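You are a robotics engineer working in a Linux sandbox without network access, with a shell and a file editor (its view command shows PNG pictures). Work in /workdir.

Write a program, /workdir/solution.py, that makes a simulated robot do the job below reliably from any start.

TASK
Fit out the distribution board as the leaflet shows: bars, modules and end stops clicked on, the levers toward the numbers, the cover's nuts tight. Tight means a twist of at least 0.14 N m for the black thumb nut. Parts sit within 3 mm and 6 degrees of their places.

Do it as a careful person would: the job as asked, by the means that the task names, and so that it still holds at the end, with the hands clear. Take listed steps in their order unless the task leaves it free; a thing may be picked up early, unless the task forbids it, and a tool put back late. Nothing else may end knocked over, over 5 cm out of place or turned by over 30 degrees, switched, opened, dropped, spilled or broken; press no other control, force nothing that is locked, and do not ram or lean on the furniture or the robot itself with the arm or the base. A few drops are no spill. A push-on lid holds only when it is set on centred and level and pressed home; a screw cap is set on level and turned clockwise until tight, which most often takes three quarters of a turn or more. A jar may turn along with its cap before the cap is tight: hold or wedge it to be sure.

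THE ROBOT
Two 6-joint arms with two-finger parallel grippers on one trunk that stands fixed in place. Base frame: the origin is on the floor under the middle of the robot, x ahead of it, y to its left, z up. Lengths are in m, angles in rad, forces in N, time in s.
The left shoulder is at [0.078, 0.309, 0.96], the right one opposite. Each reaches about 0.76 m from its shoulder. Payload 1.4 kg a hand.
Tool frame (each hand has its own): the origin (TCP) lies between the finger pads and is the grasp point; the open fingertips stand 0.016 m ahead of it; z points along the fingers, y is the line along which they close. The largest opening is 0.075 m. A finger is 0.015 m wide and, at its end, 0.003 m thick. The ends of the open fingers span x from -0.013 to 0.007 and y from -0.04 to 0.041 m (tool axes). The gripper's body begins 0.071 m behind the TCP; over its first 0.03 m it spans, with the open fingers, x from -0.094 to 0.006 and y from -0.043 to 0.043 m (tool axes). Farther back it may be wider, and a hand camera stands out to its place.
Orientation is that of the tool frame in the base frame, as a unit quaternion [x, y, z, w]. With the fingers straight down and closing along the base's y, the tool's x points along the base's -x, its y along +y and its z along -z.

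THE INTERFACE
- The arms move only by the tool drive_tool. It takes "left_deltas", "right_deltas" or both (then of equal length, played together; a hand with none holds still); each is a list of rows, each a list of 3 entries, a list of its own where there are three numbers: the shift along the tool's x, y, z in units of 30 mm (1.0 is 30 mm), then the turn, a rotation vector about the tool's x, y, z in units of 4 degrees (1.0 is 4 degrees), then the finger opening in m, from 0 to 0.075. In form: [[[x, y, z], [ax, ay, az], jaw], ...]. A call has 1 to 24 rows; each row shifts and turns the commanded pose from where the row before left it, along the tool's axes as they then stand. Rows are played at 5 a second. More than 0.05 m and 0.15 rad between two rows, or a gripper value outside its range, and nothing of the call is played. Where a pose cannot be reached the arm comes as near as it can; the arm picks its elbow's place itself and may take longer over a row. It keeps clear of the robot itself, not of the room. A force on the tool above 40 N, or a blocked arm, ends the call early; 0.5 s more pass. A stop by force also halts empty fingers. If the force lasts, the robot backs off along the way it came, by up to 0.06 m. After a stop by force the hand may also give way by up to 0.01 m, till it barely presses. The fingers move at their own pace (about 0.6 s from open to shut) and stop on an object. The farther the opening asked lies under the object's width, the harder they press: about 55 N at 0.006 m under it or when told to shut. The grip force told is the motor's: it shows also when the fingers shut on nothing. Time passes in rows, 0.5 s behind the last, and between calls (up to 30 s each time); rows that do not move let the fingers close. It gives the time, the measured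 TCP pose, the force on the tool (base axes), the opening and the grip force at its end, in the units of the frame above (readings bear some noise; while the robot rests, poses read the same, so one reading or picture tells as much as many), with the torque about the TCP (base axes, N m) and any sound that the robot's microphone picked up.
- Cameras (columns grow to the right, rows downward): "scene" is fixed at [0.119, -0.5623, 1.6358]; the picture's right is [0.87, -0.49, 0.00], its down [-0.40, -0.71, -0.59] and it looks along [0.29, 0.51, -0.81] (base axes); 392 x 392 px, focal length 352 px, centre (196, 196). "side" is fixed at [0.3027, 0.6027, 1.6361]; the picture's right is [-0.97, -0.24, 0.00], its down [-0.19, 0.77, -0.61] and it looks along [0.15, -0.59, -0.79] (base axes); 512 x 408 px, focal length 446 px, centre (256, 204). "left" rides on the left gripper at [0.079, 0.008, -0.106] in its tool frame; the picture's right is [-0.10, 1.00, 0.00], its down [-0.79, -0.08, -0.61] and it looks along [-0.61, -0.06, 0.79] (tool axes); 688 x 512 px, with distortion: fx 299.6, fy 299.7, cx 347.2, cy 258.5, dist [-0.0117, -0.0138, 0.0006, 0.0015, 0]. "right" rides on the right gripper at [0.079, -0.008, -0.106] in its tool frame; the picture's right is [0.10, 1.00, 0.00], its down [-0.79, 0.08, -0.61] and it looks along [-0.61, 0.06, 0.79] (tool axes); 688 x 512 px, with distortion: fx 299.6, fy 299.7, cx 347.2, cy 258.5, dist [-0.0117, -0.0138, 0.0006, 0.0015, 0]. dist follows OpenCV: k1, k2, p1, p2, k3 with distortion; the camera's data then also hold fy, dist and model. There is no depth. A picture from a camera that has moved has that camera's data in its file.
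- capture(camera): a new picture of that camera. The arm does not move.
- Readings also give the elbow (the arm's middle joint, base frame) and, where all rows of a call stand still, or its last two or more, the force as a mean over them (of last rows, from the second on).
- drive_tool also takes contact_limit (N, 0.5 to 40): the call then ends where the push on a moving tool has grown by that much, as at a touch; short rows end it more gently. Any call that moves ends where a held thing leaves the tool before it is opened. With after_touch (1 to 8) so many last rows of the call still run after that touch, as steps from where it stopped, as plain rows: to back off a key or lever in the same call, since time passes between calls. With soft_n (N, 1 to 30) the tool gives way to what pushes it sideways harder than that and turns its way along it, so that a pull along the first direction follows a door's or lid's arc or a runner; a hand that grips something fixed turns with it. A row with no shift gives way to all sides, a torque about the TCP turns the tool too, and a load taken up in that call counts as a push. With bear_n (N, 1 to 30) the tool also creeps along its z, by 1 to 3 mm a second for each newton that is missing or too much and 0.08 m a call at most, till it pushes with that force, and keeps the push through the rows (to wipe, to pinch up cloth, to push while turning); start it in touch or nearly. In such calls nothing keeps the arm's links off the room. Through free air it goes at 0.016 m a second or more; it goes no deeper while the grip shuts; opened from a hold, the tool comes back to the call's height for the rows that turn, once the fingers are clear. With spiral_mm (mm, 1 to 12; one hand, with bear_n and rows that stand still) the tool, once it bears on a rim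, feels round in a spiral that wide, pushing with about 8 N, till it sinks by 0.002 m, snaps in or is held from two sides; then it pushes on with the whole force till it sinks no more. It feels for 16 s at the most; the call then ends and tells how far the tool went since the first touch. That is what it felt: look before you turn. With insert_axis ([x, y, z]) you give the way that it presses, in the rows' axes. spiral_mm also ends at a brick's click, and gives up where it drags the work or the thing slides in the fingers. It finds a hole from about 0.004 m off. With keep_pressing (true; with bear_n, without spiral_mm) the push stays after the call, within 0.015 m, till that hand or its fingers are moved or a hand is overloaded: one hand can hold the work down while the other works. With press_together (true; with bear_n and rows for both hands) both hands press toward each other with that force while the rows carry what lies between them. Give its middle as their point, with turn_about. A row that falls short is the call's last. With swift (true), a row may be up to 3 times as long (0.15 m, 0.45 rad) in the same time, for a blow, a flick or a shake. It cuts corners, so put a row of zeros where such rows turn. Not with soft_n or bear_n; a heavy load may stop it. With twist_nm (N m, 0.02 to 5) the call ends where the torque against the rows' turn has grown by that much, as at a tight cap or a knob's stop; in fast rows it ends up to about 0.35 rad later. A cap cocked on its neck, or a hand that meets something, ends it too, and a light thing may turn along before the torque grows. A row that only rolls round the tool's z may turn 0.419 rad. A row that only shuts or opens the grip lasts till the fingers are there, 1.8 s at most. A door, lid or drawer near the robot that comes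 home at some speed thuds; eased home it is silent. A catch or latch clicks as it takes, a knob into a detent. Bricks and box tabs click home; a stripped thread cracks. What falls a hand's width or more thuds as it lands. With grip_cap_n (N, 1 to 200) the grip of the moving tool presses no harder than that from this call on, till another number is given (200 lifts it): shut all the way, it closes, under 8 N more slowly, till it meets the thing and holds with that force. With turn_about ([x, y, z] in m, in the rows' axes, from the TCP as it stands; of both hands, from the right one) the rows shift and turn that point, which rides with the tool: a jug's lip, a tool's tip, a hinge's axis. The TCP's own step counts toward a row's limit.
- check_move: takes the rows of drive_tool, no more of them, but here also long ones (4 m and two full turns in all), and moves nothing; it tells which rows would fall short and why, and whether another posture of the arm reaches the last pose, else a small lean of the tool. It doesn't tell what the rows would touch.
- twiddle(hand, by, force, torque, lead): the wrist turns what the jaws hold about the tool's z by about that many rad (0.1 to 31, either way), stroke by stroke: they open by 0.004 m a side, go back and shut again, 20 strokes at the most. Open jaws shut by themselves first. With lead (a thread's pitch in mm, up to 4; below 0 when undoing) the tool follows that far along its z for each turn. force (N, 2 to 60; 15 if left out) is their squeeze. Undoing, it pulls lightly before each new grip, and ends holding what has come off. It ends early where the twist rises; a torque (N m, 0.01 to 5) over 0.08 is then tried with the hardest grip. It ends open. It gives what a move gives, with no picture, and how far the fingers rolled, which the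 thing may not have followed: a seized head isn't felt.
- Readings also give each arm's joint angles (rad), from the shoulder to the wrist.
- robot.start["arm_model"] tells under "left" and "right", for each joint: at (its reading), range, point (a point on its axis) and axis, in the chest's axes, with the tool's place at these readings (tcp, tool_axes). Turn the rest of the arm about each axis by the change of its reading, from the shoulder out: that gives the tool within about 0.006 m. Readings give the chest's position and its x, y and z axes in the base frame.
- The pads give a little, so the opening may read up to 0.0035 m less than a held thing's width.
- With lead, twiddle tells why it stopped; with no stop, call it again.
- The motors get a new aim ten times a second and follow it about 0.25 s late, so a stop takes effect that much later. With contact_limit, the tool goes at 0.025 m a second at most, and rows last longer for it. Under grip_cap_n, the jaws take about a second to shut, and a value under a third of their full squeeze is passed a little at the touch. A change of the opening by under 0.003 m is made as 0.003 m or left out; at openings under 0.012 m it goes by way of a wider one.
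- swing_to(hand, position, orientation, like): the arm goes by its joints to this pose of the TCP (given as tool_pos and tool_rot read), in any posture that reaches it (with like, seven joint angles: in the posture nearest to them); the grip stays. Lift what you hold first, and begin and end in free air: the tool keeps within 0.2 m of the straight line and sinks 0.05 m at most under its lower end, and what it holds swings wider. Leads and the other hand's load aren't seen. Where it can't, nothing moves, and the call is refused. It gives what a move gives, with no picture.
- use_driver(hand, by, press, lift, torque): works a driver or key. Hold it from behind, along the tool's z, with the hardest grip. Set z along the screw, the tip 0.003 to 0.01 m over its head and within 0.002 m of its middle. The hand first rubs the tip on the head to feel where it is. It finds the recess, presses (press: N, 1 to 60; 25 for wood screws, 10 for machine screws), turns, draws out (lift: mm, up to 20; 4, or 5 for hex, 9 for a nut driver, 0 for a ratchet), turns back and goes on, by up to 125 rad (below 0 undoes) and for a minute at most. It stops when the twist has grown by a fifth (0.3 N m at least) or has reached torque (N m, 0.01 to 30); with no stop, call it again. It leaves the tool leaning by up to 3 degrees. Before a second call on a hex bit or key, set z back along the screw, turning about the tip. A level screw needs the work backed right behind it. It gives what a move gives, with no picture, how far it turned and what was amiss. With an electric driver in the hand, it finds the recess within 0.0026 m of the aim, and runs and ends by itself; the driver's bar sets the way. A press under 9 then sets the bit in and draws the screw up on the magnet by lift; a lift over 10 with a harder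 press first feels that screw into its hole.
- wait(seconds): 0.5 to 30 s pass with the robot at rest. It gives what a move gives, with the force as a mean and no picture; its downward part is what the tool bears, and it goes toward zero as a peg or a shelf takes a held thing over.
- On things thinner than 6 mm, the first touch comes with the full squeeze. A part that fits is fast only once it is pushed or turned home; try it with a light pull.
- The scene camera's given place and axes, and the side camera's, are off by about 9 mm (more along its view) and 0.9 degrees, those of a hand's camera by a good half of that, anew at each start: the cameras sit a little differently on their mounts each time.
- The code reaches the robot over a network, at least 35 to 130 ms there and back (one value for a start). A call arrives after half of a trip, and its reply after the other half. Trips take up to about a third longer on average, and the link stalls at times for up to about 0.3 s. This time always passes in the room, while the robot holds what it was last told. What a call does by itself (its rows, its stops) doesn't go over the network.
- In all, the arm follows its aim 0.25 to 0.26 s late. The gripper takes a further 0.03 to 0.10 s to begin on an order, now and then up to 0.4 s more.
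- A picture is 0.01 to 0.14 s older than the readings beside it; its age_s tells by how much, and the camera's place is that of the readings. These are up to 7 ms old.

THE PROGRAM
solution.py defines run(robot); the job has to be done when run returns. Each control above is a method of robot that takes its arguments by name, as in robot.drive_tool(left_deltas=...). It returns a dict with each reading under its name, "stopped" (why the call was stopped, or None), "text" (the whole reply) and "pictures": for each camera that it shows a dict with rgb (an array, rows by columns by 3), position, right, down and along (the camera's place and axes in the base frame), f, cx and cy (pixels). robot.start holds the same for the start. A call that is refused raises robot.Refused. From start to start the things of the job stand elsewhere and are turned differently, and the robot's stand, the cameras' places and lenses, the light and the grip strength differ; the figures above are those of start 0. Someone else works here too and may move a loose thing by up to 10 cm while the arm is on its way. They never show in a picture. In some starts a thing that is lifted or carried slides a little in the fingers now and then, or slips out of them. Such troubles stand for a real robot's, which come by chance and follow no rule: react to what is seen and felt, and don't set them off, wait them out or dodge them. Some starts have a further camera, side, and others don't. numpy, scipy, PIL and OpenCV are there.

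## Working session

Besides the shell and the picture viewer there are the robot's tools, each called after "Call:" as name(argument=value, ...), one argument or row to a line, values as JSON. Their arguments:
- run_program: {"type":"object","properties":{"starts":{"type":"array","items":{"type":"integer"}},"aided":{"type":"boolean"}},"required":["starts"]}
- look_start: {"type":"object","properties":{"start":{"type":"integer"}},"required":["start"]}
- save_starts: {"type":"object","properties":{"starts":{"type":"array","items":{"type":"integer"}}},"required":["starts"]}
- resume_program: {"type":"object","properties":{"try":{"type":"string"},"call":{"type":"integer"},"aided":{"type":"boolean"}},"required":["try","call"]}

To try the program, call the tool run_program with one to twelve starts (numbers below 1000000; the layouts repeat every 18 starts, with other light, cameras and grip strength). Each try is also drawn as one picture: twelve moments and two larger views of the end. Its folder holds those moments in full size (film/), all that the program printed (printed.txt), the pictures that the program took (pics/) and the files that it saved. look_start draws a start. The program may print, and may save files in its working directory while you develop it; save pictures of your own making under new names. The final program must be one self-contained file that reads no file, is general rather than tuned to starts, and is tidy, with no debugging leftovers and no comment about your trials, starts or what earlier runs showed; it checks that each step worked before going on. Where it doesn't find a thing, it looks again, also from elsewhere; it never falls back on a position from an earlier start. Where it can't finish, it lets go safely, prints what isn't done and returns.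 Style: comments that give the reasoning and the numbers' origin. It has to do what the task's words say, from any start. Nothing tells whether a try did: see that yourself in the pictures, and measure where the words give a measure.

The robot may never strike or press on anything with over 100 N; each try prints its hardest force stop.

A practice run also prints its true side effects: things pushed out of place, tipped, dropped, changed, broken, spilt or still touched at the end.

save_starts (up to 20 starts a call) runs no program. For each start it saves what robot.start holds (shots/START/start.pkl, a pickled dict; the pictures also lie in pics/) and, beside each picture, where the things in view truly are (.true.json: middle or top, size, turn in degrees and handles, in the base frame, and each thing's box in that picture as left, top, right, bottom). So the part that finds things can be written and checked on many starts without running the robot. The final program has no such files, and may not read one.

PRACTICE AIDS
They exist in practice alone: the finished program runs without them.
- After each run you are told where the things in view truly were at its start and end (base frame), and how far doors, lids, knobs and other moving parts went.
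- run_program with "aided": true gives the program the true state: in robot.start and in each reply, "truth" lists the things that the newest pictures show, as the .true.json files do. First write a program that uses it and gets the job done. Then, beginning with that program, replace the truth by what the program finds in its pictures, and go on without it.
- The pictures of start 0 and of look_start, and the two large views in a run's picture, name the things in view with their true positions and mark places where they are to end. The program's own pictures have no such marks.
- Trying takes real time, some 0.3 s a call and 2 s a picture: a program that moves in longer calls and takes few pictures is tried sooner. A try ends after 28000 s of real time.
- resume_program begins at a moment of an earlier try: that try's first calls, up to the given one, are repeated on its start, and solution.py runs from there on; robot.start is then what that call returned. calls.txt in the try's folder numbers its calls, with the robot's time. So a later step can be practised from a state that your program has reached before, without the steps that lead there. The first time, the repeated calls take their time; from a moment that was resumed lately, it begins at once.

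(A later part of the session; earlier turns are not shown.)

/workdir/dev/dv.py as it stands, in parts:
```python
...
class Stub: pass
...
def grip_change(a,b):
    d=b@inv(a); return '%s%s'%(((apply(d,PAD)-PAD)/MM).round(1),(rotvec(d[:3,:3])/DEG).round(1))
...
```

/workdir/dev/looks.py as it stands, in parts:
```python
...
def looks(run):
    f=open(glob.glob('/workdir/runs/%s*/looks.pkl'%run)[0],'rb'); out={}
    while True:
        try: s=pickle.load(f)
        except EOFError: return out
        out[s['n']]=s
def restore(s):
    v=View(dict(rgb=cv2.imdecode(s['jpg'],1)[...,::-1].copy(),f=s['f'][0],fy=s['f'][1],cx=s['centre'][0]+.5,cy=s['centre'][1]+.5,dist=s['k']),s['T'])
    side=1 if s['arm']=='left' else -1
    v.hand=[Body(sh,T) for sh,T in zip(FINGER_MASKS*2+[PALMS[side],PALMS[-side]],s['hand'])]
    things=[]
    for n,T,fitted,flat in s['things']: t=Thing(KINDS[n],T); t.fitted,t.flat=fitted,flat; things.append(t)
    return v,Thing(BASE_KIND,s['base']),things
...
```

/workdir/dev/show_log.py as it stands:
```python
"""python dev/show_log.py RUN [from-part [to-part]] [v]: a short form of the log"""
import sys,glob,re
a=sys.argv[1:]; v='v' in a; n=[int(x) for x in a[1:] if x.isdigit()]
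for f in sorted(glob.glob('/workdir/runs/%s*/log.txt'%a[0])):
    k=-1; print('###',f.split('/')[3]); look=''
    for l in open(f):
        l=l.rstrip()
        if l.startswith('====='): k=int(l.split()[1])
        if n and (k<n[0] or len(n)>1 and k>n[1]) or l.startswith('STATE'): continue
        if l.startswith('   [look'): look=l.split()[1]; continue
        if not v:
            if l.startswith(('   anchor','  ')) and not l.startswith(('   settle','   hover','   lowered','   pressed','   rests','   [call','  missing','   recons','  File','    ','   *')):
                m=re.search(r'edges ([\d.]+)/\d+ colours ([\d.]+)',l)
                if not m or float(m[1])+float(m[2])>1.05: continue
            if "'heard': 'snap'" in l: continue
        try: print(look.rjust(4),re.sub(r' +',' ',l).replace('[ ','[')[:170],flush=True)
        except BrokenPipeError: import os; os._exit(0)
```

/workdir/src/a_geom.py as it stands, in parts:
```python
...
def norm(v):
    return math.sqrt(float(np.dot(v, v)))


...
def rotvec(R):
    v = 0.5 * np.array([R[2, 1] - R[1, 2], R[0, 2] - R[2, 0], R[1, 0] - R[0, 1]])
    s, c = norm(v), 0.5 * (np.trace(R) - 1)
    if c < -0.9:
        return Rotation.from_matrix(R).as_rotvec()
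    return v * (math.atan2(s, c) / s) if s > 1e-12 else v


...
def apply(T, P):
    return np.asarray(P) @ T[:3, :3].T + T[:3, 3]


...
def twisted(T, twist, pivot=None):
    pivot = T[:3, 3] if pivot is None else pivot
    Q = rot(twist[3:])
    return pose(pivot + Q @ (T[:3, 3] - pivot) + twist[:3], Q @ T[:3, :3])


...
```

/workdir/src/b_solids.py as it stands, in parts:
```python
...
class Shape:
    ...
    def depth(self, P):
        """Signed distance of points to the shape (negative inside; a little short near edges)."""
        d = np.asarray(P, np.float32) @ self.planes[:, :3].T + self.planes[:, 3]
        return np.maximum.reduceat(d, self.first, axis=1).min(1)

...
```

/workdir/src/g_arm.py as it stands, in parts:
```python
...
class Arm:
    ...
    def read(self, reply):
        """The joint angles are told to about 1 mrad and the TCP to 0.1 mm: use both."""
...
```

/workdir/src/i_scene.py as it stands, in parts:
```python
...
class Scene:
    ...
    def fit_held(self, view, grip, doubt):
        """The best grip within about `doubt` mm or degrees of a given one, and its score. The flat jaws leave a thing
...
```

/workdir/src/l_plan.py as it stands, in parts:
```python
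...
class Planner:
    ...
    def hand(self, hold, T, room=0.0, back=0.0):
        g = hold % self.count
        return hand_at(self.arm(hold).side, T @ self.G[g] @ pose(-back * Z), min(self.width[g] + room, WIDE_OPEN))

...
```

View /workdir/tmp/a.png

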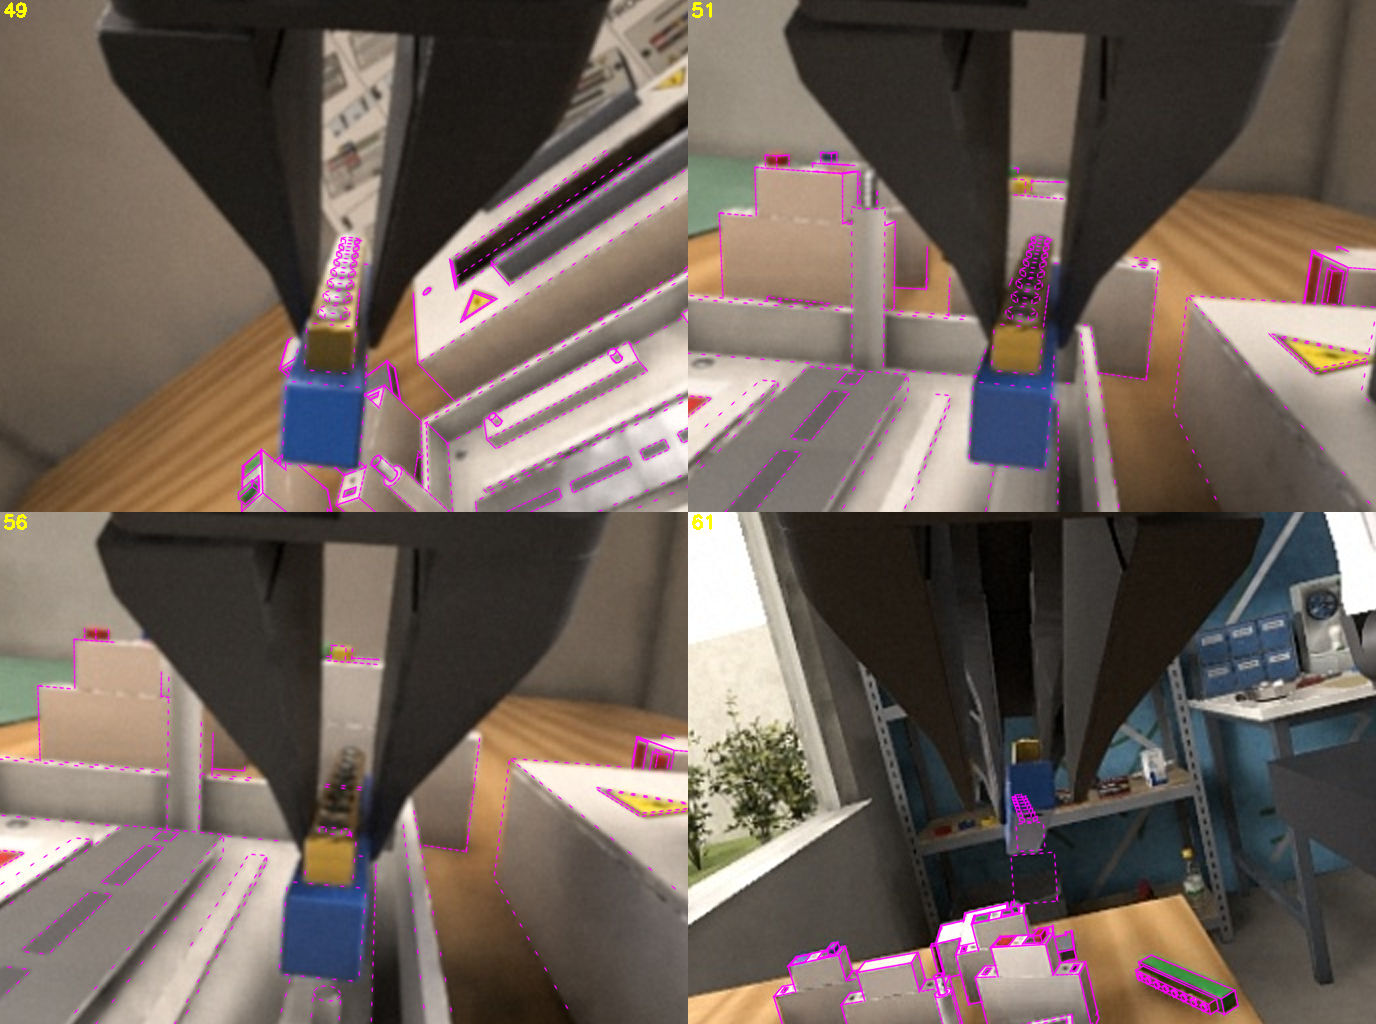

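```bash
cd /workdir; grep -A6 "def make_bar" backup/src_03/c_models.py; cat src/d_vision.py | sed -n 60,306p
```

```text
def make_bar(colour):
    screws = [rod(0, y, 2.6, (21, 22.3), "steel", 6) for y in range(-35, 36, 10)]
    return Shape([box((-6, 6), (-44.3, 44.3), (0, 13.8), colour), box((-3.7, 3.7), (-39.7, 39.7), (13.8, 21), "brass")] + screws, 2.5)


def make_busbar():
    solids = [box((-3, 3), (-62, 62), (7.4, 12.4), "copper")]
        tangent = np.vstack([b.shape.tangents @ b.T[:3, :3].T for b in bodies])
        self.index = np.arange(len(P))
        eye = view.T[:3, 3]
        ray = P - eye
        reach = np.linalg.norm(ray, axis=1)
        ray /= reach[:, None]
        side = np.cross(ray, tangent)
        sine = np.linalg.norm(side, axis=1)
        keep = np.nonzero(view.inside(view.project(P), 5) & (sine > 0.25) & (ray @ view.T[:3, 2] > 0.3))[0]
        if len(keep) > 4 * limit:
            keep = keep[np.random.default_rng(0).permutation(len(keep))[:4 * limit]]
        P, tangent, ray, reach, side = P[keep], tangent[keep], ray[keep], reach[keep], side[keep] / sine[keep, None]
        n = len(P)
        # Look half a pixel to either side of each sample.
        both = np.vstack([ray - side * 0.5 / view.f[0], ray + side * 0.5 / view.f[0]])
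        dist, paint, normal, owner = cast(list(bodies) + list(others) + view.hand, eye, both, table)
        dist, paint, owner = dist.reshape(2, n), paint.reshape(2, n), owner.reshape(2, n)
        normal = normal.reshape(2, n, 3)
        slack = 1.0 * MM + 0.006 * reach
        mine = (owner >= 0) & (owner < len(bodies)) & (np.abs(dist - reach) < slack)
        visible = mine.any(0) & (dist.min(0) > reach - slack) & (paint != PAINT["unknown"]).all(0)
        # Light comes mostly from above, so tops are brighter than sides.
        shade = 0.68 + 0.32 * (normal @ table[:3, 2])
        look = np.log(PALETTE[paint] * shade[..., None] + DARK) @ TO_FEATURES.T
        step = look[1] - look[0]
        same = paint[0] == paint[1]
        corner = (np.einsum("ij,ij->i", normal[0], normal[1]) < 0.6) | (np.abs(dist[0] - dist[1]) > 3 * slack)
        size = np.linalg.norm(step, axis=1)
        # Where only the lighting tells two faces apart, or one is shiny, either may be the brighter.
        shiny = np.isin(paint, [PAINT["rail"], PAINT["steel"]]).any(0) & (paint != PAINT["slot"]).all(0)
        # The same goes for an outline against the room beyond the table.
        room = ((owner < 0) & (dist > reach + 0.35)).any(0)
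        self.unsigned = (size < 0.2) | shiny & (np.linalg.norm(step[:, 1:], axis=1) < 0.3) | room
        step[self.unsigned] = (0.15, 0, 0)
        chosen = np.nonzero(visible & (~same | corner & (paint[0] != PAINT["finger"])))[0]
        if len(chosen) > limit:
            chosen = chosen[np.random.default_rng(0).permutation(len(chosen))[:limit]]
        self.index, self.unsigned, self.step = keep[chosen], self.unsigned[chosen], step[chosen]
        self.P, self.side, self.tangent = P[chosen], side[chosen], tangent[chosen]
        self.paint = paint[:, chosen]
        self.size = np.linalg.norm(self.step, axis=1)
        self.weight = np.where((same[chosen] | self.unsigned) & ~room[chosen], 0.4, 1.0)

    def __len__(self):
        return len(self.P)

    def in_picture(self, view, P):
        """Pixels of the samples, the edges' normals there and pixels per metre across them."""
        uv = view.project(P)
        along = view.project(P + 1e-4 * self.tangent) - uv
        along /= np.linalg.norm(along, axis=1, keepdims=True) + 1e-12
        normal = np.stack([-along[:, 1], along[:, 0]], 1)
        gain = np.einsum("ij,ij->i", view.project(P + 1e-4 * self.side) - uv, normal) / 1e-4
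        return uv, normal * np.sign(gain)[:, None], np.abs(gain)

    def strength(self, change):
        """How well measured steps of log colour (samples along the first axis) agree with the expected ones, -1 to 1."""
        shape = (len(self),) + (1,) * (change.ndim - 2)
        direction = (self.step / self.size[:, None]) @ TO_FEATURES
        s = np.einsum("i...k,ik->i...", change, direction.astype(np.float32))
        s = np.where(self.unsigned.reshape(shape), np.abs(s), s)
        return s / (np.abs(s) + (0.06 + 0.22 * self.size).reshape(shape))

    def measure(self, view, P, span):
        """Look across each edge for the step: offsets in pixels, their strengths, and the pixels per metre."""
        uv, normal, gain = self.in_picture(view, P)
        offsets = np.arange(-math.ceil(span) - 2, math.ceil(span) + 2.01, 0.5)
        line = uv[:, None] + offsets[:, None] * normal[:, None]
        along = normal[:, None, ::-1] * (1.1, -1.1)
        colour = (view.sample(line) + view.sample(line + along) + view.sample(line - along)) / 3
        logs = np.log(colour + DARK)
        score = self.strength(logs[:, 6:] - logs[:, :-6])
        offsets = offsets[3:-3]
        peak = (score[:, 1:-1] >= score[:, :-2]) & (score[:, 1:-1] > score[:, 2:])
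        k = np.where(peak, score[:, 1:-1] * np.exp(-0.5 * (offsets[1:-1] / (0.8 * span)) ** 2), -1).argmax(1) + 1
        rows = np.arange(len(k))
        found = np.where(peak[rows, k - 1] & view.inside(uv), np.maximum(score[rows, k], 0), 0)
        # Logarithms would pull a blurred edge toward its dark side: place it by the plain colours.
        jump = colour[rows, k + 6] - colour[rows, k]
        slope = np.einsum("ijk,ik->ij", colour[:, 2:] - colour[:, :-2], jump)
        window = k[:, None] + np.arange(0, 5)
        window = np.clip(window + (slope[rows[:, None], window].argmax(1) - 2)[:, None], 0, slope.shape[1] - 1)
        mass = slope[rows[:, None], window]
        mass = np.maximum(mass - 0.9 * np.maximum(mass.min(1, keepdims=True), 0), 0) + 1e-9
        place = (mass * window).sum(1) / mass.sum(1)
        return offsets[0] + 0.5 * (place - 2), found, gain


class Fit:
    """A rigid correction of some bodies: the move, its covariance about the pivot, and how well the edges agree."""

    def __init__(self, twist, pivot, covariance, score, count):
        self.twist, self.move = twist, twisted(np.eye(4), twist, pivot)
        self.covariance, self.score, self.count = covariance, score, count


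def coarse_search(view, edges, pivot, prior):
    """Try moves drawn from the prior, narrowing on the best; gives the twist whose edges agree best."""
    pick = np.random.default_rng(1).permutation(len(edges))[:140]
    few = object.__new__(Edges)
    few.__dict__ = {name: (value if name == "paint" else value[pick]) for name, value in edges.__dict__.items()}
    uv, normal, _ = few.in_picture(view, few.P)
    arm = few.P - pivot
    moves = [np.tile(e, (len(arm), 1)) for e in np.eye(3)] + [np.cross(e, arm) for e in np.eye(3)]
    flow = np.stack([(view.project(few.P + 1e-4 * m) - uv) / 1e-4 for m in moves], -1)
    # Modes of the prior, scaled so that a unit of each moves the picture by one pixel.
    root = np.linalg.cholesky(prior + 1e-14 * np.eye(6))
    _, spread, modes = np.linalg.svd(flow.reshape(-1, 6) @ root / math.sqrt(len(arm)), full_matrices=False)
    basis = root @ modes.T / spread
    if spread[0] < 1.5:
        return np.zeros(6)
    rng = np.random.default_rng(2)
    best = np.zeros((1, 6))
    for width, blur, count in ((1e9, 2.0, 900), (5.0, 1.5, 500), (2.5, 1.0, 300)):
        if width > 1e8 and spread[0] < 5:
            continue
        tries = best[rng.integers(len(best), size=count)]
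        tries[len(best):] += rng.normal(size=(count - len(best), 6)) * np.minimum(1.2 * spread, width)
        tries[:len(best)] = best
        at = uv[:, None] + np.einsum("ijk,nk->inj", flow @ basis, tries)
        low, high = np.clip([at.min((0, 1)) - 8, at.max((0, 1)) + 8], 0, view.size - 2).astype(int)
        logs = np.log(cv2.GaussianBlur(view.smooth[low[1]:high[1] + 2, low[0]:high[0] + 2], (0, 0), blur) + DARK)
        reach = (1.3 * blur + 0.5) * normal[:, None]
        change = view.sample(at - low + reach, logs) - view.sample(at - low - reach, logs)
        score = (few.strength(change) * view.inside(at, 1)).T @ few.weight / few.weight.sum()
        score -= 0.01 * ((tries / spread) ** 2).sum(1)
        best = tries[np.argsort(-score)[:8]]
    return basis @ best[0]


def fit(view, bodies, others, table, pivot, prior, carry=False, start=None, search=None):
    """Move the bodies as one so that their edges match the picture.

    prior is the covariance of the twist about the pivot. The search begins at the twist `start` and is as wide as the
    covariance `search`, if these are given. With carry, the doubt lies in the camera's pose, so the other bodies and
    the table move along.
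    """
    twist = np.zeros(6) if start is None else start
    information = np.linalg.inv(prior + 1e-14 * np.eye(6))
    covariance, score, edges = prior, 0.0, []
    for stage, spans in enumerate(((), (5, 3.5), (2.5, 2, 2))):
        move = twisted(np.eye(4), twist, pivot)
        around = [Body(b.shape, move @ b.T) for b in others] if carry else others
        edges = Edges(view, [Body(b.shape, move @ b.T) for b in bodies], around, move @ table if carry else table)
        if len(edges) < 8:
            return Fit(np.zeros(6), pivot, prior, 0.0, len(edges))
        if stage == 0:
            twist = twist + coarse_search(view, edges, pivot + twist[:3], prior if search is None else search)
        home = apply(inv(move), edges.P)
        for span in spans:
            P = apply(twisted(np.eye(4), twist, pivot), home)
            offset, found, gain = edges.measure(view, P, span)
            J = np.hstack([edges.side, np.cross(P - pivot - twist[:3], edges.side)]) * gain[:, None]
            step = np.zeros(6)
            for _ in range(4):
                # Errors of 0.6 px, shared by neighbouring samples, so that many count as at most 60.
                w = edges.weight * found ** 2 / (1 + ((offset - J @ step) / (0.3 * span)) ** 2) ** 2
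                w *= 2.5 / 0.6 ** 2 * min(1.0, 60 / max(w.sum() * 2.5, 1))
                covariance = np.linalg.inv(J.T @ (J * w[:, None]) + information)
                step = covariance @ (J.T @ (w * offset) - information @ twist)
            twist = twist + step
            agree = np.minimum(found / 0.5, 1) * np.exp(-0.5 * ((offset - J @ step) / 0.9) ** 2)
            score = float(agree @ edges.weight / edges.weight.sum())
    return Fit(twist, pivot, covariance, score, len(edges))


def spread(shift, turn, about=None, pivot=None):
    """Covariance of a twist about the pivot, from standard deviations (mm, degrees) of one about another point."""
    S = np.diag(np.concatenate([np.broadcast_to(shift, 3) * MM, np.broadcast_to(turn, 3) * DEG]) ** 2)
    return S if about is None else moved_covariance(S, about, pivot)


def moved_covariance(S, about, pivot):
    A = np.eye(6)
    A[:3, 3:] = -skew(pivot - about)
    return A @ S @ A.T


# ---------------------------------------------------------------------------
# Colours
# ---------------------------------------------------------------------------
# Each family: its paints, and the mean and spread of log(red/green), log(green/blue) and log brightness,
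# once the picture is balanced on the wood.
FAMILIES = {
    "wood": (("wood", "stand"), (0.28, 0.45, 4.75), (0.06, 0.09, 0.35)),
    "white": (("plastic", "paper", "rail", "steel"), (0.06, 0.09, 5.2), (0.07, 0.1, 0.4)),
    "grey": (("grey", "tab", "rib", "slot"), (0.0, -0.01, 4.6), (0.06, 0.08, 0.3)),
    "black": (("black", "charcoal", "hole", "finger"), (0.05, 0.05, 3.75), (0.12, 0.14, 0.38)),
    "red": (("red", "orange"), (1.0, 0.12, 4.5), (0.3, 0.15, 0.4)),
    "yellow": (("yellow",), (0.2, 1.0, 4.7), (0.1, 0.25, 0.5)),
    "brass": (("brass",), (0.1, 0.6, 5.2), (0.1, 0.25, 0.5)),
    "blue": (("blue",), (-0.42, -0.5, 4.6), (0.18, 0.2, 0.5)),
    "green": (("green",), (-0.7, 0.5, 4.5), (0.28, 0.2, 0.5)),
    "copper": (("copper",), (0.64, 0.7, 4.35), (0.14, 0.2, 0.45)),
}
FAMILY = np.array([next((k for k, f in enumerate(FAMILIES.values()) if paint in f[0]), -1) for paint in COLOURS])
WOOD, WHITE, GREY, BLACK, RED, YELLOW, BRASS, BLUE, GREEN, COPPER = range(10)


def colour_chances(view):
    """For each family, a picture of how well (0 to 255) each pixel suits it."""
    if view.chances is None:
        logs = np.log(view.smooth + 6)
        look = np.dstack([logs[..., 0] - logs[..., 1], logs[..., 1] - logs[..., 2], logs.mean(2)])
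        _, wood, width = FAMILIES["wood"]
        few = np.ascontiguousarray(look[::4, ::4])
        wooden = (np.abs(few - wood) < (0.18, 0.22, 1.2)).all(2)
        if wooden.sum() > 300:
            usual = np.median(few[wooden], 0)
            # The light falls unevenly: the wood round about tells how bright it is at each place.
            share = cv2.GaussianBlur(wooden.astype(np.float32), (0, 0), 7)
            light = cv2.GaussianBlur((few[..., 2] - usual[2]) * wooden, (0, 0), 7) / (share + 0.03)
            look += (wood - usual).astype(np.float32)
            look[..., 2] -= 0.8 * cv2.resize(light, tuple(view.size.tolist()))
        chances = np.array([(1 + (((look - np.float32(mean)) / np.float32(width)) ** 2).sum(2) / 12) ** -7.5
                            * np.float32(2e-3 / np.prod(width)) for _, mean, width in FAMILIES.values()])
        chances[BRASS] *= 0.1
        chances /= chances.sum(0) + 1e-4
        # Brass mirrors its surroundings, and blur washes the colour out of narrow strips.
        chances[BRASS] += chances[YELLOW] + 0.65 * chances[[WOOD, WHITE, GREY, COPPER]].sum(0)
        for family in (BLUE, GREEN):
            chances[family] = cv2.dilate(chances[family], np.ones((3, 3), np.uint8))
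        # White, grey and black differ only in brightness, which shade and sheen confuse.
        white, grey, black = chances[[WHITE, GREY, BLACK]]
        chances[[WHITE, GREY, BLACK]] = white + 0.7 * grey, grey + 0.5 * white + 0.3 * black, black + 0.6 * grey + 0.12 * white
        view.chances = (255 * chances).astype(np.uint8)
    return view.chances


def colour_match(view, body, others):
    """How well the colours in the body's outline agree with its paints (0 to 1), and how much of it shows (0 to 1)."""
    uv = view.project(apply(body.T, body.shape.corners))
    low, high = np.clip([uv.min(0), uv.max(0)], -200, view.size + 200)
    step = max(1.0, math.sqrt(max(np.prod(high - low), 1) / 1200))
    uv = np.mgrid[low[0]:high[0]:step, low[1]:high[1]:step].reshape(2, -1).T
    if len(uv) == 0 or (body.middle() - view.T[:3, 3]) @ view.T[:3, 2] < 0.02:
        return 0.0, 0.0
    rays = view.rays(uv)
    alone = cast([body], view.T[:3, 3], rays, TABLE)[3] == 0
    uv, rays = uv[alone & view.inside(uv)], rays[alone & view.inside(uv)]
    _, paint, _, owner = cast([body] + list(others) + view.hand, view.T[:3, 3], rays, TABLE)
    uv, family = np.round(uv[owner == 0]).astype(int), FAMILY[paint[owner == 0]]
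    if len(uv) == 0:
        return 0.0, 0.0
    # A small patch of colour tells as much as a larger white face: weigh each family by the root of its area.
    weight = 1 / np.sqrt(np.bincount(family)[family])
    return float(colour_chances(view)[family, uv[:, 1], uv[:, 0]] @ weight / weight.sum() / 255), len(uv) / alone.sum()
```

```bash
cd /workdir; ls -la runs/*/looks.pkl | awk '{print $5, $9}' | tail -60 | tr '\n' ';'; echo; grep -h "slid" runs/*/log.txt | head -40; sed -n 1,58p src/d_vision.py
```

```text
3889812 runs/029_start0/looks.pkl;896833 runs/030_start0/looks.pkl;34844281 runs/031_start0/looks.pkl;1863788 runs/032_start0/looks.pkl;1862899 runs/032_start3/looks.pkl;1836049 runs/032_start5/looks.pkl;2056382 runs/032_start7/looks.pkl;1403831 runs/033_start0/looks.pkl;1317123 runs/033_start5/looks.pkl;1303227 runs/033_start7/looks.pkl;3327763 runs/034_start0/looks.pkl;2902074 runs/034_start5/looks.pkl;3131897 runs/034_start7/looks.pkl;2406276 runs/035_start0/looks.pkl;2679474 runs/035_start12/looks.pkl;1214565 runs/035_start3/looks.pkl;2108836 runs/035_start5/looks.pkl;895263 runs/036_start3/looks.pkl;225878 runs/038_start2/looks.pkl;311481 runs/038_start6/looks.pkl;2812277 runs/038_start8/looks.pkl;298606 runs/038_start9/looks.pkl;1834454 runs/039_start8/looks.pkl;638941 runs/040_start0/looks.pkl;1436259 runs/040_start17/looks.pkl;2422603 runs/040_start2/looks.pkl;904810 runs/040_start3/looks.pkl;2941267 runs/040_start5/looks.pkl;2354143 runs/040_start6/looks.pkl;1583038 runs/040_start8/looks.pkl;1949951 runs/040_start9/looks.pkl;
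   * slid [-3.6  0.1 -1.8][-0.   1.7 -0.2] 0.47 0.70
   * slid [ 7.9 -0.1  2.6][ 0.  17.5 -0.6] 0.44 0.78
   * slid [10.8 -0.3  9.6][-0.1 20.6 -0.1] 0.44 0.69
   * slid [ 6.  -0.   1.1][-0.3 18.4 -0.8] 0.40 0.86


# ---------------------------------------------------------------------------
# Fitting shapes to the edges of a picture
# ---------------------------------------------------------------------------
# Steps of log colour are split into brightness and two hues. Shadows and wood
# grain change mostly the brightness, so the hues count for more.
TO_FEATURES = np.array([[1 / 3, 1 / 3, 1 / 3], [1.6, -1.6, 0], [0.8, 0.8, -1.6]])
DARK = 14.0  # grey levels added before taking logarithms, about the grain of a dark patch


class View:
    """A picture with the camera's lens and its believed pose."""

    def __init__(self, picture, T):
        self.rgb = np.asarray(picture["rgb"])
        self.smooth = cv2.GaussianBlur(self.rgb.astype(np.float32), (0, 0), 0.7)
        self.f = np.array([picture["f"], picture.get("fy", picture["f"])], float)
        # The given centre counts from the picture's corner, pixel indices from the first pixel's middle.
        self.centre = np.array([picture["cx"], picture["cy"]], float) - 0.5
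        self.k = np.array(picture.get("dist", np.zeros(5)), float)
        self.size = np.array(self.rgb.shape[1::-1])
        self.T = T
        self.hand = []  # bodies that ride with the camera
        self.chances = None

    def distort(self, xy):
        x, y, k = xy[..., 0], xy[..., 1], self.k
        r2 = np.minimum(x * x + y * y, 4.0)
        s = 1 + r2 * (k[0] + r2 * (k[1] + r2 * k[4]))
        return np.stack([x * s + 2 * k[2] * x * y + k[3] * (r2 + 2 * x * x),
                         y * s + k[2] * (r2 + 2 * y * y) + 2 * k[3] * x * y], -1)

    def project(self, P):
        Q = (P - self.T[:3, 3]) @ self.T[:3, :3]
        return self.distort(Q[..., :2] / np.maximum(Q[..., 2:], 1e-3)) * self.f + self.centre

    def rays(self, uv):
        goal = (np.asarray(uv, float) - self.centre) / self.f
        xy = goal.copy()
        for _ in range(5):
            xy += goal - self.distort(xy)
        d = np.concatenate([xy, np.ones(xy.shape[:-1] + (1,))], -1) @ self.T[:3, :3].T
        return d / np.linalg.norm(d, axis=-1, keepdims=True)

    def inside(self, uv, border=3):
        return ((uv >= border) & (uv <= self.size - 1 - border)).all(-1)

    def sample(self, uv, image=None):
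        uv = np.asarray(uv, np.float32)
        return cv2.remap(self.smooth if image is None else image, uv[..., 0], uv[..., 1], cv2.INTER_LINEAR,
                         borderMode=cv2.BORDER_REPLICATE)


class Edges:
    """The samples of some bodies' edges that should show in a view, with the colour step expected at each."""

    def __init__(self, view, bodies, others, table, limit=450):
```

```bash
cd /workdir; grep "\[look" runs/040_start9/log.txt | head -24 | tr '\n' ' '; python dev/show_log.py 040_start9 0 0 v | sed -n 18,62p; python dev/looks.py 040_start9 48 55 57 59 65 67 z
```

```text
   [look 31 right]    [look 36 right]    [look 39 right]    [look 41 right]    [look 45 right]    [look 48 left]    [look 55 left]    [look 57 left]    [look 59 left]    [look 65 left]    [look 67 left]    [look 73 left]    [look 75 left]    [look 101 left]    [look 103 left]    [look 112 left]    [look 114 left]    [look 123 left]    [look 125 left]    [look 154 left]    [look 156 left]    [look 162 left]    [look 164 left]    [look 171 left]   45  anchor 0.00/0 [0. 0. 0.] [0. 0. 0.]
  48  locate blue bar edges 0.92/115 colours 0.90 shown 0.98 [0.204 -1.135 -0.086] [-0.009 -0.018 -0.118]
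  48  settle 3 [-1.697 -0.049 -1.299] miss 1.7 room 0.33 [8.9 1.1 1.7]
  48  anchor 0.00/0 [0. 0. 0.] [0. 0. 0.]
  55  locate blue bar edges 0.89/109 colours 0.86 shown 0.94 [-3.566 -3.447 1.407] [0.071 0.005 -0.111]
  55  locate blue bar edges 0.89/109 colours 0.86 shown 0.94 [-0.059 -0.028 0.147] [0.024 0.032 0.012]
  55 PLAN blue bar piL0/22 ofL47/22 taR49/12 fiR40/12 2.6 t=100 call 55 cpu 61
  55  anchor 0.00/0 [0. 0. 0.] [0. 0. 0.]
  57  locate blue bar edges 0.76/141 colours 0.92 shown 1.00 [2.816 1.646 0.609] [0.001 -0.037 0.234]
  57  anchor 0.00/0 [0. 0. 0.] [0. 0. 0.]
  59  locate blue bar edges 0.70/148 colours 0.92 shown 1.00 [-0.952 0.835 -0.559] [0.024 -0.007 0.318]
  59  settle 3 [-2.439 -0.473 -3.754] miss 3.6 room 0.36 [9.9 0.1 2.2]
  59 blue bar: the fingers do not get round the blue bar
  59 PLAN blue bar piL0/22 ofL47/22 taR49/12 fiR40/12 2.8 t=112 call 63 cpu 64
  59  anchor 0.00/0 [0. 0. 0.] [0. 0. 0.]
  65  locate blue bar edges 0.68/147 colours 0.90 shown 1.00 [-2.135 0.208 0.173] [-0.054 0.003 2.478]
  65  anchor 0.00/0 [0. 0. 0.] [0. 0. 0.]
  67  locate blue bar edges 0.09/121 colours 0.24 shown 0.97 [3.728 1.195 0.093] [-0.002 -0.017 -0.951]
  67  settle 3 [-2.876 0.328 -4.128] miss 4.1 room 0.42 [-7.9 -1. -0.3]
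  67 blue bar: the fingers do not get round the blue bar
  67 PLAN blue bar piL0/22 ofL47/22 taR49/12 fiR40/12 2.7 t=122 call 71 cpu 68
  67  anchor 0.00/0 [0. 0. 0.] [0. 0. 0.]
  73  locate blue bar edges 0.14/141 colours 0.33 shown 1.00 [4.295 3.638 -0.033] [0.005 -0.02 0.046]
  73  locate blue bar edges 0.38/137 colours 0.78 shown 1.00 [11.634 0.103 -0.069] [0.022 0.006 8.644]
  73  anchor 0.00/0 [0. 0. 0.] [0. 0. 0.]
  75  locate blue bar edges 0.10/118 colours 0.26 shown 0.99 [3.75 0.92 0.025] [-0.005 -0.015 -1.09 ]
  75  closed 12.9 on 22.0 miss [0.228 -0.153 0.24 ]
  75 blue bar: the jaws have missed the blue bar
  75  reconsidered leakage breaker leakage breaker 1.5198811176730067
  75 SURVEY
  75  cover [0.673 -0.021 0.77 ] 1.74
  75  blue breaker [0.54 -0.286 0.778] 1.76
  75  green breaker [0.427 -0.277 0.778] 1.74
  75  red breaker [0.34 -0.218 0.778] 1.57
  75  blue breaker [0.381 0.228 0.778] 1.54
  75  red breaker [0.352 0.154 0.778] 1.53
  75  yellow breaker [0.523 0.171 0.778] 1.42
  75  green breaker [0.505 0.242 0.778] 1.42
  75  busbar [0.31 0.054 0.743] 1.49
  75  green bar [0.379 -0.073 0.746] 1.63
  75  main switch [0.389 0.394 0.758] 1.79
  75  blank module [0.643 -0.232 0.749] 1.78
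  75  leakage breaker [0.537 -0.371 0.758] 1.53
  75  end stop [0.683 0.188 0.745] 1.70
  75  cable entry [0.333 -0.344 0.751] 1.65
```

View /workdir/tmp/a.png

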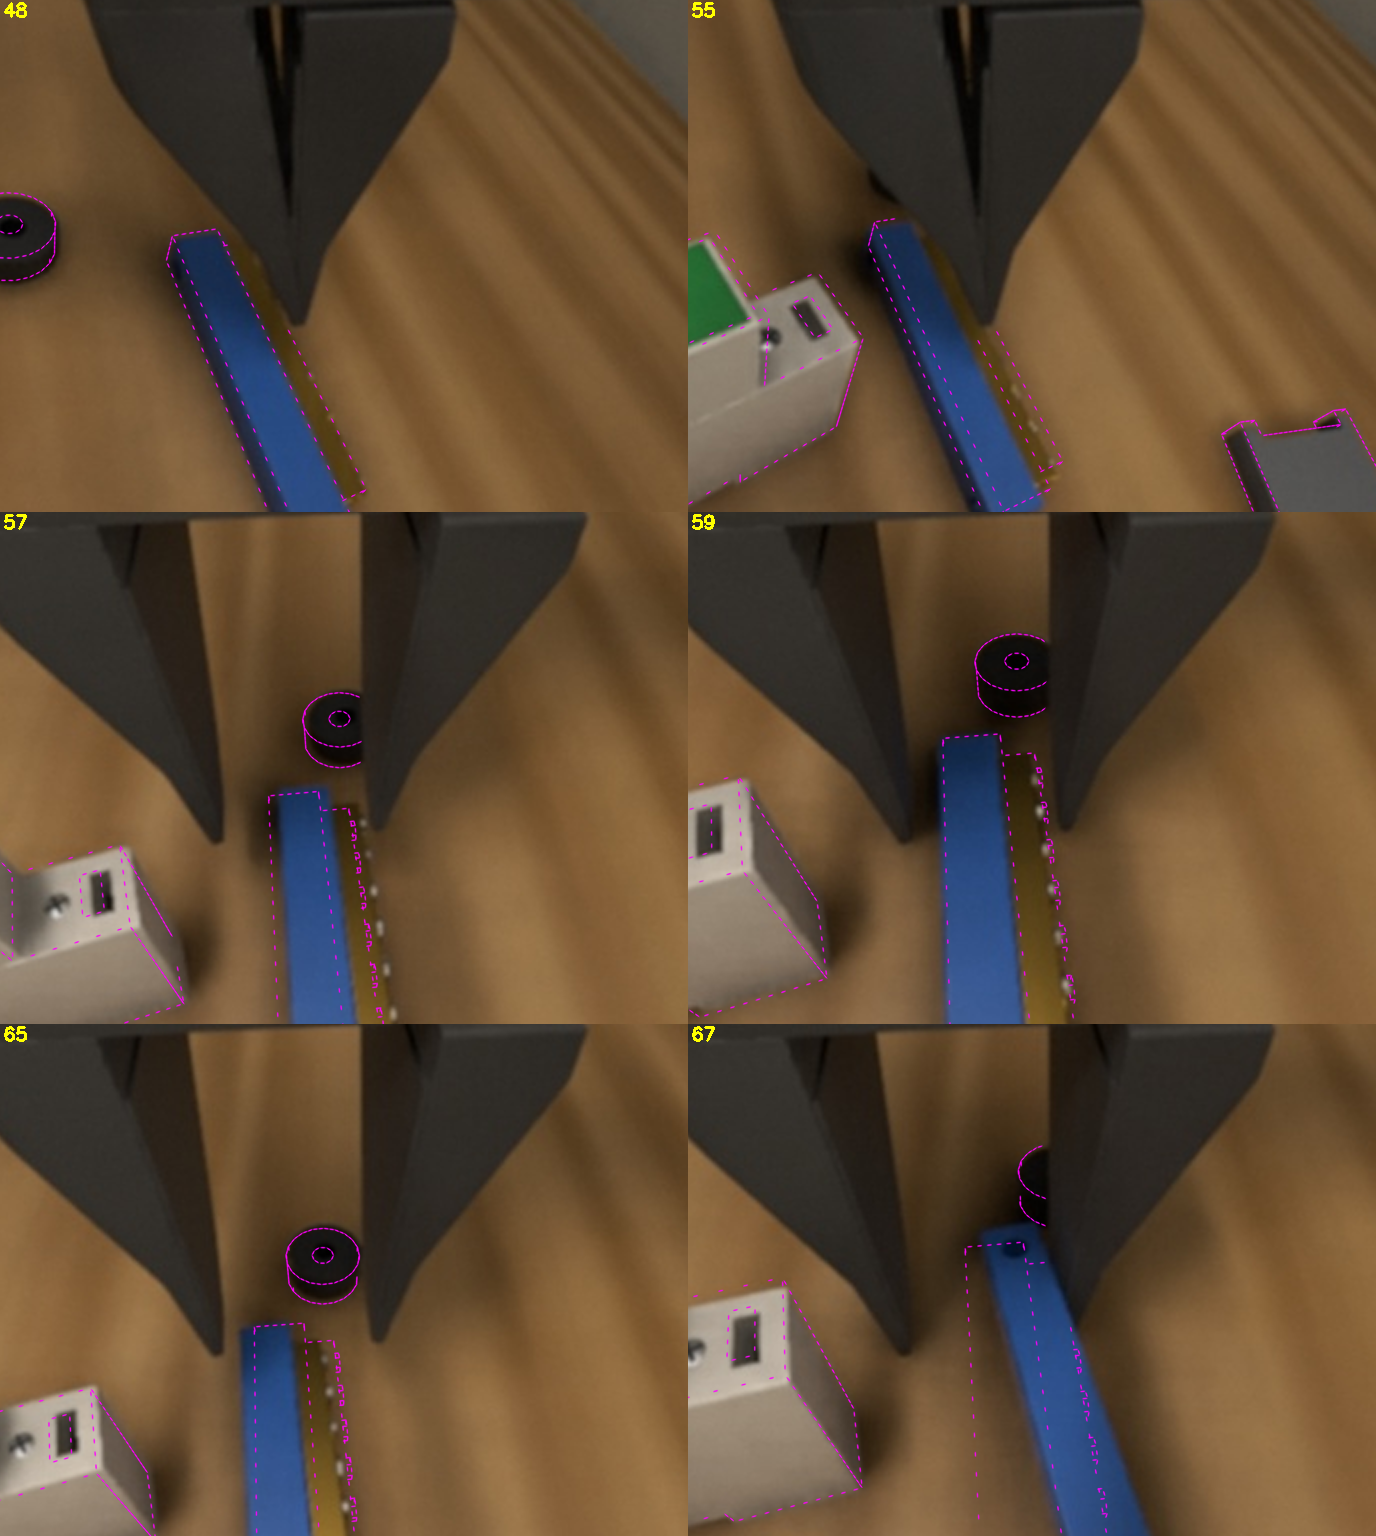

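```bash
cd /workdir; diff backup/src_03/g_arm.py src/g_arm.py; cat tmp/m1.py; python tmp/m1.py 040_start9 56 70 | head -40; python tmp/m1.py 040_start2 48 55 | head
```

```text
225c225,230
<         reply = first.robot.drive_tool(**rows, **options)
---
>         try:
>             reply = first.robot.drive_tool(**rows, **options)
>         except first.robot.Refused as reason:
>             for arm in commands:
>                 arm.lose_track()
>             raise Trouble("a move was refused: %s" % reason) from None
exec(open('/workdir/dev/dv.py').read())
def moves(run):
    f=open('/workdir/runs/%s/moves.pkl'%run,'rb'); out=[]
    while True:
        try: out.append(pickle.load(f))
        except EOFError: return out
if __name__=='__main__':
  M=moves(sys.argv[1]); a,b=int(sys.argv[2]),int(sys.argv[3])
  for m in M:
    if a<=m['n']<=b:
        c=m['cmds'][-1]; r=lambda v:' '.join('%5.0f'%x for x in v*1e3)
        print(m['n'],'%-8s'%[w for w in m['who'] if w not in('follow','play')][0][:8],'%2d'%len(m['cmds']),'| off0',r(np.clip(c-m['before'],-.999,.999)),'| off1',r(c-m['after']),'| bias',r(m['x'][:6])[6:],'| fr',r(m['x'][6:12])[6:])
56 travel   12 | off0   -20   337  -641   649   127   352 | off1    -4    14     2    -9     1     2 | bias     1    -0     1     2    -0 | fr    22     8    10     6     5
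58 descend   4 | off0    -9    60    22   -77     1     1 | off1    -3    16     9   -13     3     1 | bias    -1    -0     2     2    -1 | fr    21     8    10     6     5
60 settle    1 | off0    -8    -9    -5     1     3     9 | off1    -6    -5    -5    -3     1     5 | bias    -1    -0     2     2    -1 | fr    21     8    10     6     5
61 settle    1 | off0    -6    10    12   -15    -1     5 | off1    -4     7    20   -11     2     5 | bias     8     4     2     2    -0 | fr    18     8    10     6     5
62 settle    1 | off0    -1     7    23    -3     8     4 | off1    -3     5     6     2     2    -1 | bias     8     5     2     5    -0 | fr    18     9    10     5     5
63 rise      4 | off0    -1   -47   -48    94     5    -0 | off1    -2   -16   -13    15     4    -0 | bias     8     5     2     5    -0 | fr    18     9    10     5     5
64 travel    2 | off0    -7   -28   -18    -5    -5    -6 | off1    -2   -22     2    -5    -2    -6 | bias     4     3     3     5    -0 | fr    19     9    10     5     5
66 descend   5 | off0    -0     8   153  -133     2    40 | off1    -1    23    -9   -11     1     1 | bias     3     3     4     4    -0 | fr    19     9     9     5     5
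68 settle    2 | off0    -2    24   -27   -11    -2     2 | off1     1    16   -10    -9    -0     4 | bias     3     3     4     4    -0 | fr    19     9     9     5     5
69 settle    2 | off0     2   -22   -15    -9     3     6 | off1    -0   -17    -1    -6     1     4 | bias     1     1     2     4    -0 | fr    17     9    10     5     5
70 settle    1 | off0    -2     1    21     2     0     5 | off1     0    -1     0     8     3     4 | bias     1     2     3     4    -0 | fr    17     9     9     5     5
48 travel   19 | off0   232  -103  -217   999  -132   999 | off1     5    16     7   -19    -5     6 | bias     3     1     2    -6     3 | fr    22     9     9     6     9
50 descend   5 | off0    14   126    49  -170    -6     5 | off1     3    19     2   -13    -5    -2 | bias     3     1    -0    -6     1 | fr    22     9     9     6     8
52 settle    2 | off0     5   -26   -16    -3    -2    -5 | off1     4   -11    -7    -6    -1    -2 | bias     3     1    -0    -6     1 | fr    22     9     9     6     8
53 settle    1 | off0     5    26    17   -21     3    14 | off1     4    11     5    -3     2     7 | bias     7     2    -0    -6     2 | fr    21     9     9     6     8
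54 settle    1 | off0    -3   -17   -21    31   -10   -15 | off1     2   -12   -13     5    -3    -7 | bias     1    -0     1    -5     2 | fr    16     7     8     7     7
55 rise      4 | off0    -1  -129   -41   152    -5     1 | off1     1    -7    -5     6    -4     0 | bias     1    -2    -1    -5     2 | fr    15     8     7     7     7
```

```bash
cd /workdir; cat > tmp/h1.py <<'EOF'
"""held-thing fits over saved looks"""
import sys
src=open('/workdir/dev/looks.py').read().split("if __name__")[0]; exec(src)
def held_case(s):
    v,base,things=restore(s); tool=v.hand[4].T; pad=apply(tool,PAD)
    c=[t for t in things if not t.flat and not t.fitted and t.shape.depth(apply(inv(t.T),pad[None]))[0]<3*MM]
    jaw=norm(v.hand[0].T[:3,3]-v.hand[1].T[:3,3])
    if not c: return None
    sc=object.__new__(Scene); sc.base,sc.things,sc.fixtures=base,things,[]
    arm=Stub(); arm.held=c[0]; arm.mount=inv(tool)@v.T; v.arm=arm
    return sc,v,inv(tool)@c[0].T,jaw
if __name__=='__main__':
  for run in sys.argv[2:]:
    L=looks(run)
    for n,s in L.items():
        h=held_case(s)
        if not h or sys.argv[1] not in h[1].arm.held.kind.name: continue
        sc,v,grip,jaw=h
        a=sc.fit_held(v,grip,1.5)
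        w=[sc.fit_held(v,twisted(grip,np.array([0,0,0,0,an*DEG,0]),PAD),5.0) for an in (0,-20,20)]
        print(run,n,v.arm.held.kind.name,'%.0f'%(jaw/MM),'%.2f'%a[0],grip_change(grip,a[1]),' | ',*['%.2f/%.0f'%(x[0],rotvec((x[1]@inv(grip))[:3,:3])[1]/DEG) for x in w])
EOF
python tmp/h1.py "e bar" 040_start5 040_start2 040_start3 040_start6 2>&1 | cut -c1-150 | head -50
```

```text
040_start5 37 blue bar 21 0.67 [-0. -0.  0.][-0.3  0.2  0.1]  |  0.67/1 0.71/1 0.69/2
040_start5 39 blue bar 21 0.76 [-0.1 -0.2 -0. ][-0.2  0.9  0.2]  |  0.76/1 0.74/-4 0.59/4
040_start5 43 blue bar 24 0.48 [ 0.4 -0.3  1.1][ 0.3  1.4 -0.1]  |  0.37/-3 0.32/-10 0.50/12
040_start5 49 blue bar 12 0.51 [-0.   0.1 -0.1][-0.3  0.2  0.1]  |  0.51/0 0.38/-10 0.69/14
040_start5 51 blue bar 12 0.37 [ 0.4 -0.1 -0.1][0.  0.  0.1]  |  0.44/3 0.17/-14 0.75/15
040_start5 56 blue bar 12 0.75 [0.3 0.  0.2][0.  0.5 0. ]  |  0.73/1 0.46/-14 0.76/2
040_start5 59 blue bar 12 0.74 [-0.2  0.  -0.1][ 0.  -0.4 -0. ]  |  0.75/-2 0.49/-19 0.55/16
040_start5 64 blue bar 12 0.75 [-0.2 -0.   0.1][-0.  -0.2  0.1]  |  0.76/-1 0.53/-16 0.59/28
040_start5 74 blue bar 12 0.73 [-0.4 -0.1  0.1][ 0.  -0.5  0.1]  |  0.72/0 0.50/-19 0.61/27
040_start5 79 blue bar 12 0.70 [-0.2  0.  -0. ][ 0.1 -0.3 -0.2]  |  0.69/-1 0.46/-20 0.74/5
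040_start5 84 blue bar 12 0.75 [-0.1 -0.   0.1][ 0.  -0.1  0. ]  |  0.68/-4 0.50/-19 0.43/26
040_start5 89 blue bar 12 0.75 [-0.2 -0.1  0.1][ 0.1 -0.3  0.1]  |  0.67/-5 0.49/-20 0.41/26
040_start5 94 blue bar 12 0.74 [-0.3  0.  -0.1][ 0.1 -0.6 -0.2]  |  0.75/-1 0.49/-18 0.77/10
040_start5 99 blue bar 12 0.75 [-0.3 -0.   0.1][ 0.1 -0.4  0. ]  |  0.71/-4 0.51/-19 0.79/9
040_start2 65 blue bar 21 0.73 [0.  0.  0.1][-0.1  0.2 -0. ]  |  0.73/0 0.64/-10 0.55/7
040_start2 67 blue bar 22 0.68 [-0.2 -0.1  0.4][-0.   1.   0.1]  |  0.68/1 0.68/-8 0.68/2
040_start2 71 blue bar 24 0.47 [ 0.  -0.2  0.1][ 0.7 -0.4  0.6]  |  0.44/-2 0.29/-14 0.78/18
040_start2 77 blue bar 12 0.74 [-0.   0.1 -0. ][ 0.1 -0.1 -0.2]  |  0.74/0 0.50/-16 0.56/23
040_start2 79 blue bar 12 0.80 [-0.3  0.  -0.1][ 0.1 -0.5 -0.1]  |  0.80/4 0.53/-17 0.57/20
040_start2 84 blue bar 12 0.79 [-0.6 -0.   0.1][ 0.  -0.8  0.1]  |  0.81/-2 0.52/-16 0.61/21
040_start2 89 blue bar 12 0.75 [0.1 0.  0. ][-0.   0.1  0. ]  |  0.76/0 0.65/-13 0.56/15
040_start2 94 blue bar 12 0.78 [0.1 0.  0. ][ 0.1  0.1 -0.1]  |  0.67/-9 0.67/-14 0.79/5
040_start2 99 blue bar 12 0.70 [-0.5 -0.   0.2][ 0.2 -0.7 -0.1]  |  0.72/-3 0.38/-16 0.73/6
040_start2 103 blue bar 24 0.60 [-0.   0.5 -0.1][-0.  -0.4 -0.1]  |  0.58/-0 0.50/-7 0.57/2
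040_start3 37 blue bar 21 0.75 [-0.  -0.1 -0. ][-0.   0.1  0.1]  |  0.74/0 0.76/-1 0.69/1
040_start3 39 blue bar 21 0.73 [ 0.4 -0.  -0.4][-0.2 -0.6  0.1]  |  0.78/-4 0.66/-7 0.79/-1
040_start3 51 blue bar 12 0.54 [-0.   0.1  0. ][-0.1 -0.1 -0.2]  |  0.54/-0 0.37/-7 0.49/1
040_start3 53 blue bar 12 0.42 [-0.  -0.1 -0. ][-0.1  0.2  0.2]  |  0.40/-0 0.27/-8 0.67/16
040_start3 56 blue bar 12 0.41 [ 0.1 -0.   0. ][-0.1  0.1  0.1]  |  0.41/0 0.30/-6 0.47/12
040_start6 58 blue bar 21 0.62 [-0.1 -0.1 -0. ][-0.2  0.9  0.1]  |  0.61/1 0.59/-10 0.55/3
040_start6 60 blue bar 21 0.76 [ 0.  -0.1 -0.1][-0.3  0.2  0.1]  |  0.77/0 0.79/0 0.65/3
040_start6 64 blue bar 24 0.43 [-0.   0.  -0.1][ 0.3 -1.9  0.9]  |  0.44/-1 0.33/-14 0.57/18
040_start6 70 blue bar 12 0.48 [-0. -0.  0.][ 0.1 -0.2  0. ]  |  0.47/-0 0.35/-10 0.71/24
040_start6 72 blue bar 12 0.85 [-0.  -0.  -0.1][-0.  -0.2 -0. ]  |  0.83/-0 0.45/-16 0.75/7
040_start6 74 blue bar 12 0.71 [0.1 0.  0.1][-0.1  0.5  0. ]  |  0.72/1 0.40/-18 0.71/2
040_start6 85 blue bar 13 0.51 [ 0.7 -0.  -0.3][-0.1 -0.3 -0. ]  |  0.61/-5 0.61/-5 0.44/9
040_start6 88 blue bar 13 0.60 [ 0.2  0.  -0.8][-0.4 -1.6 -0.1]  |  0.73/-7 0.72/-7 0.54/5
040_start6 102 blue bar 12 0.52 [-0.   0.3 -0.2][ 0.  -0.2  0.5]  |  0.55/0 0.41/-6 0.44/17
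040_start6 105 blue bar 12 0.59 [ 0.   0.1 -0.3][0.4 0.3 0. ]  |  0.62/1 0.45/-5 0.71/36
040_start6 110 blue bar 12 0.58 [ 0.  -0.  -0.3][0.6 0.  0.1]  |  0.58/0 0.36/-9 0.56/27
```

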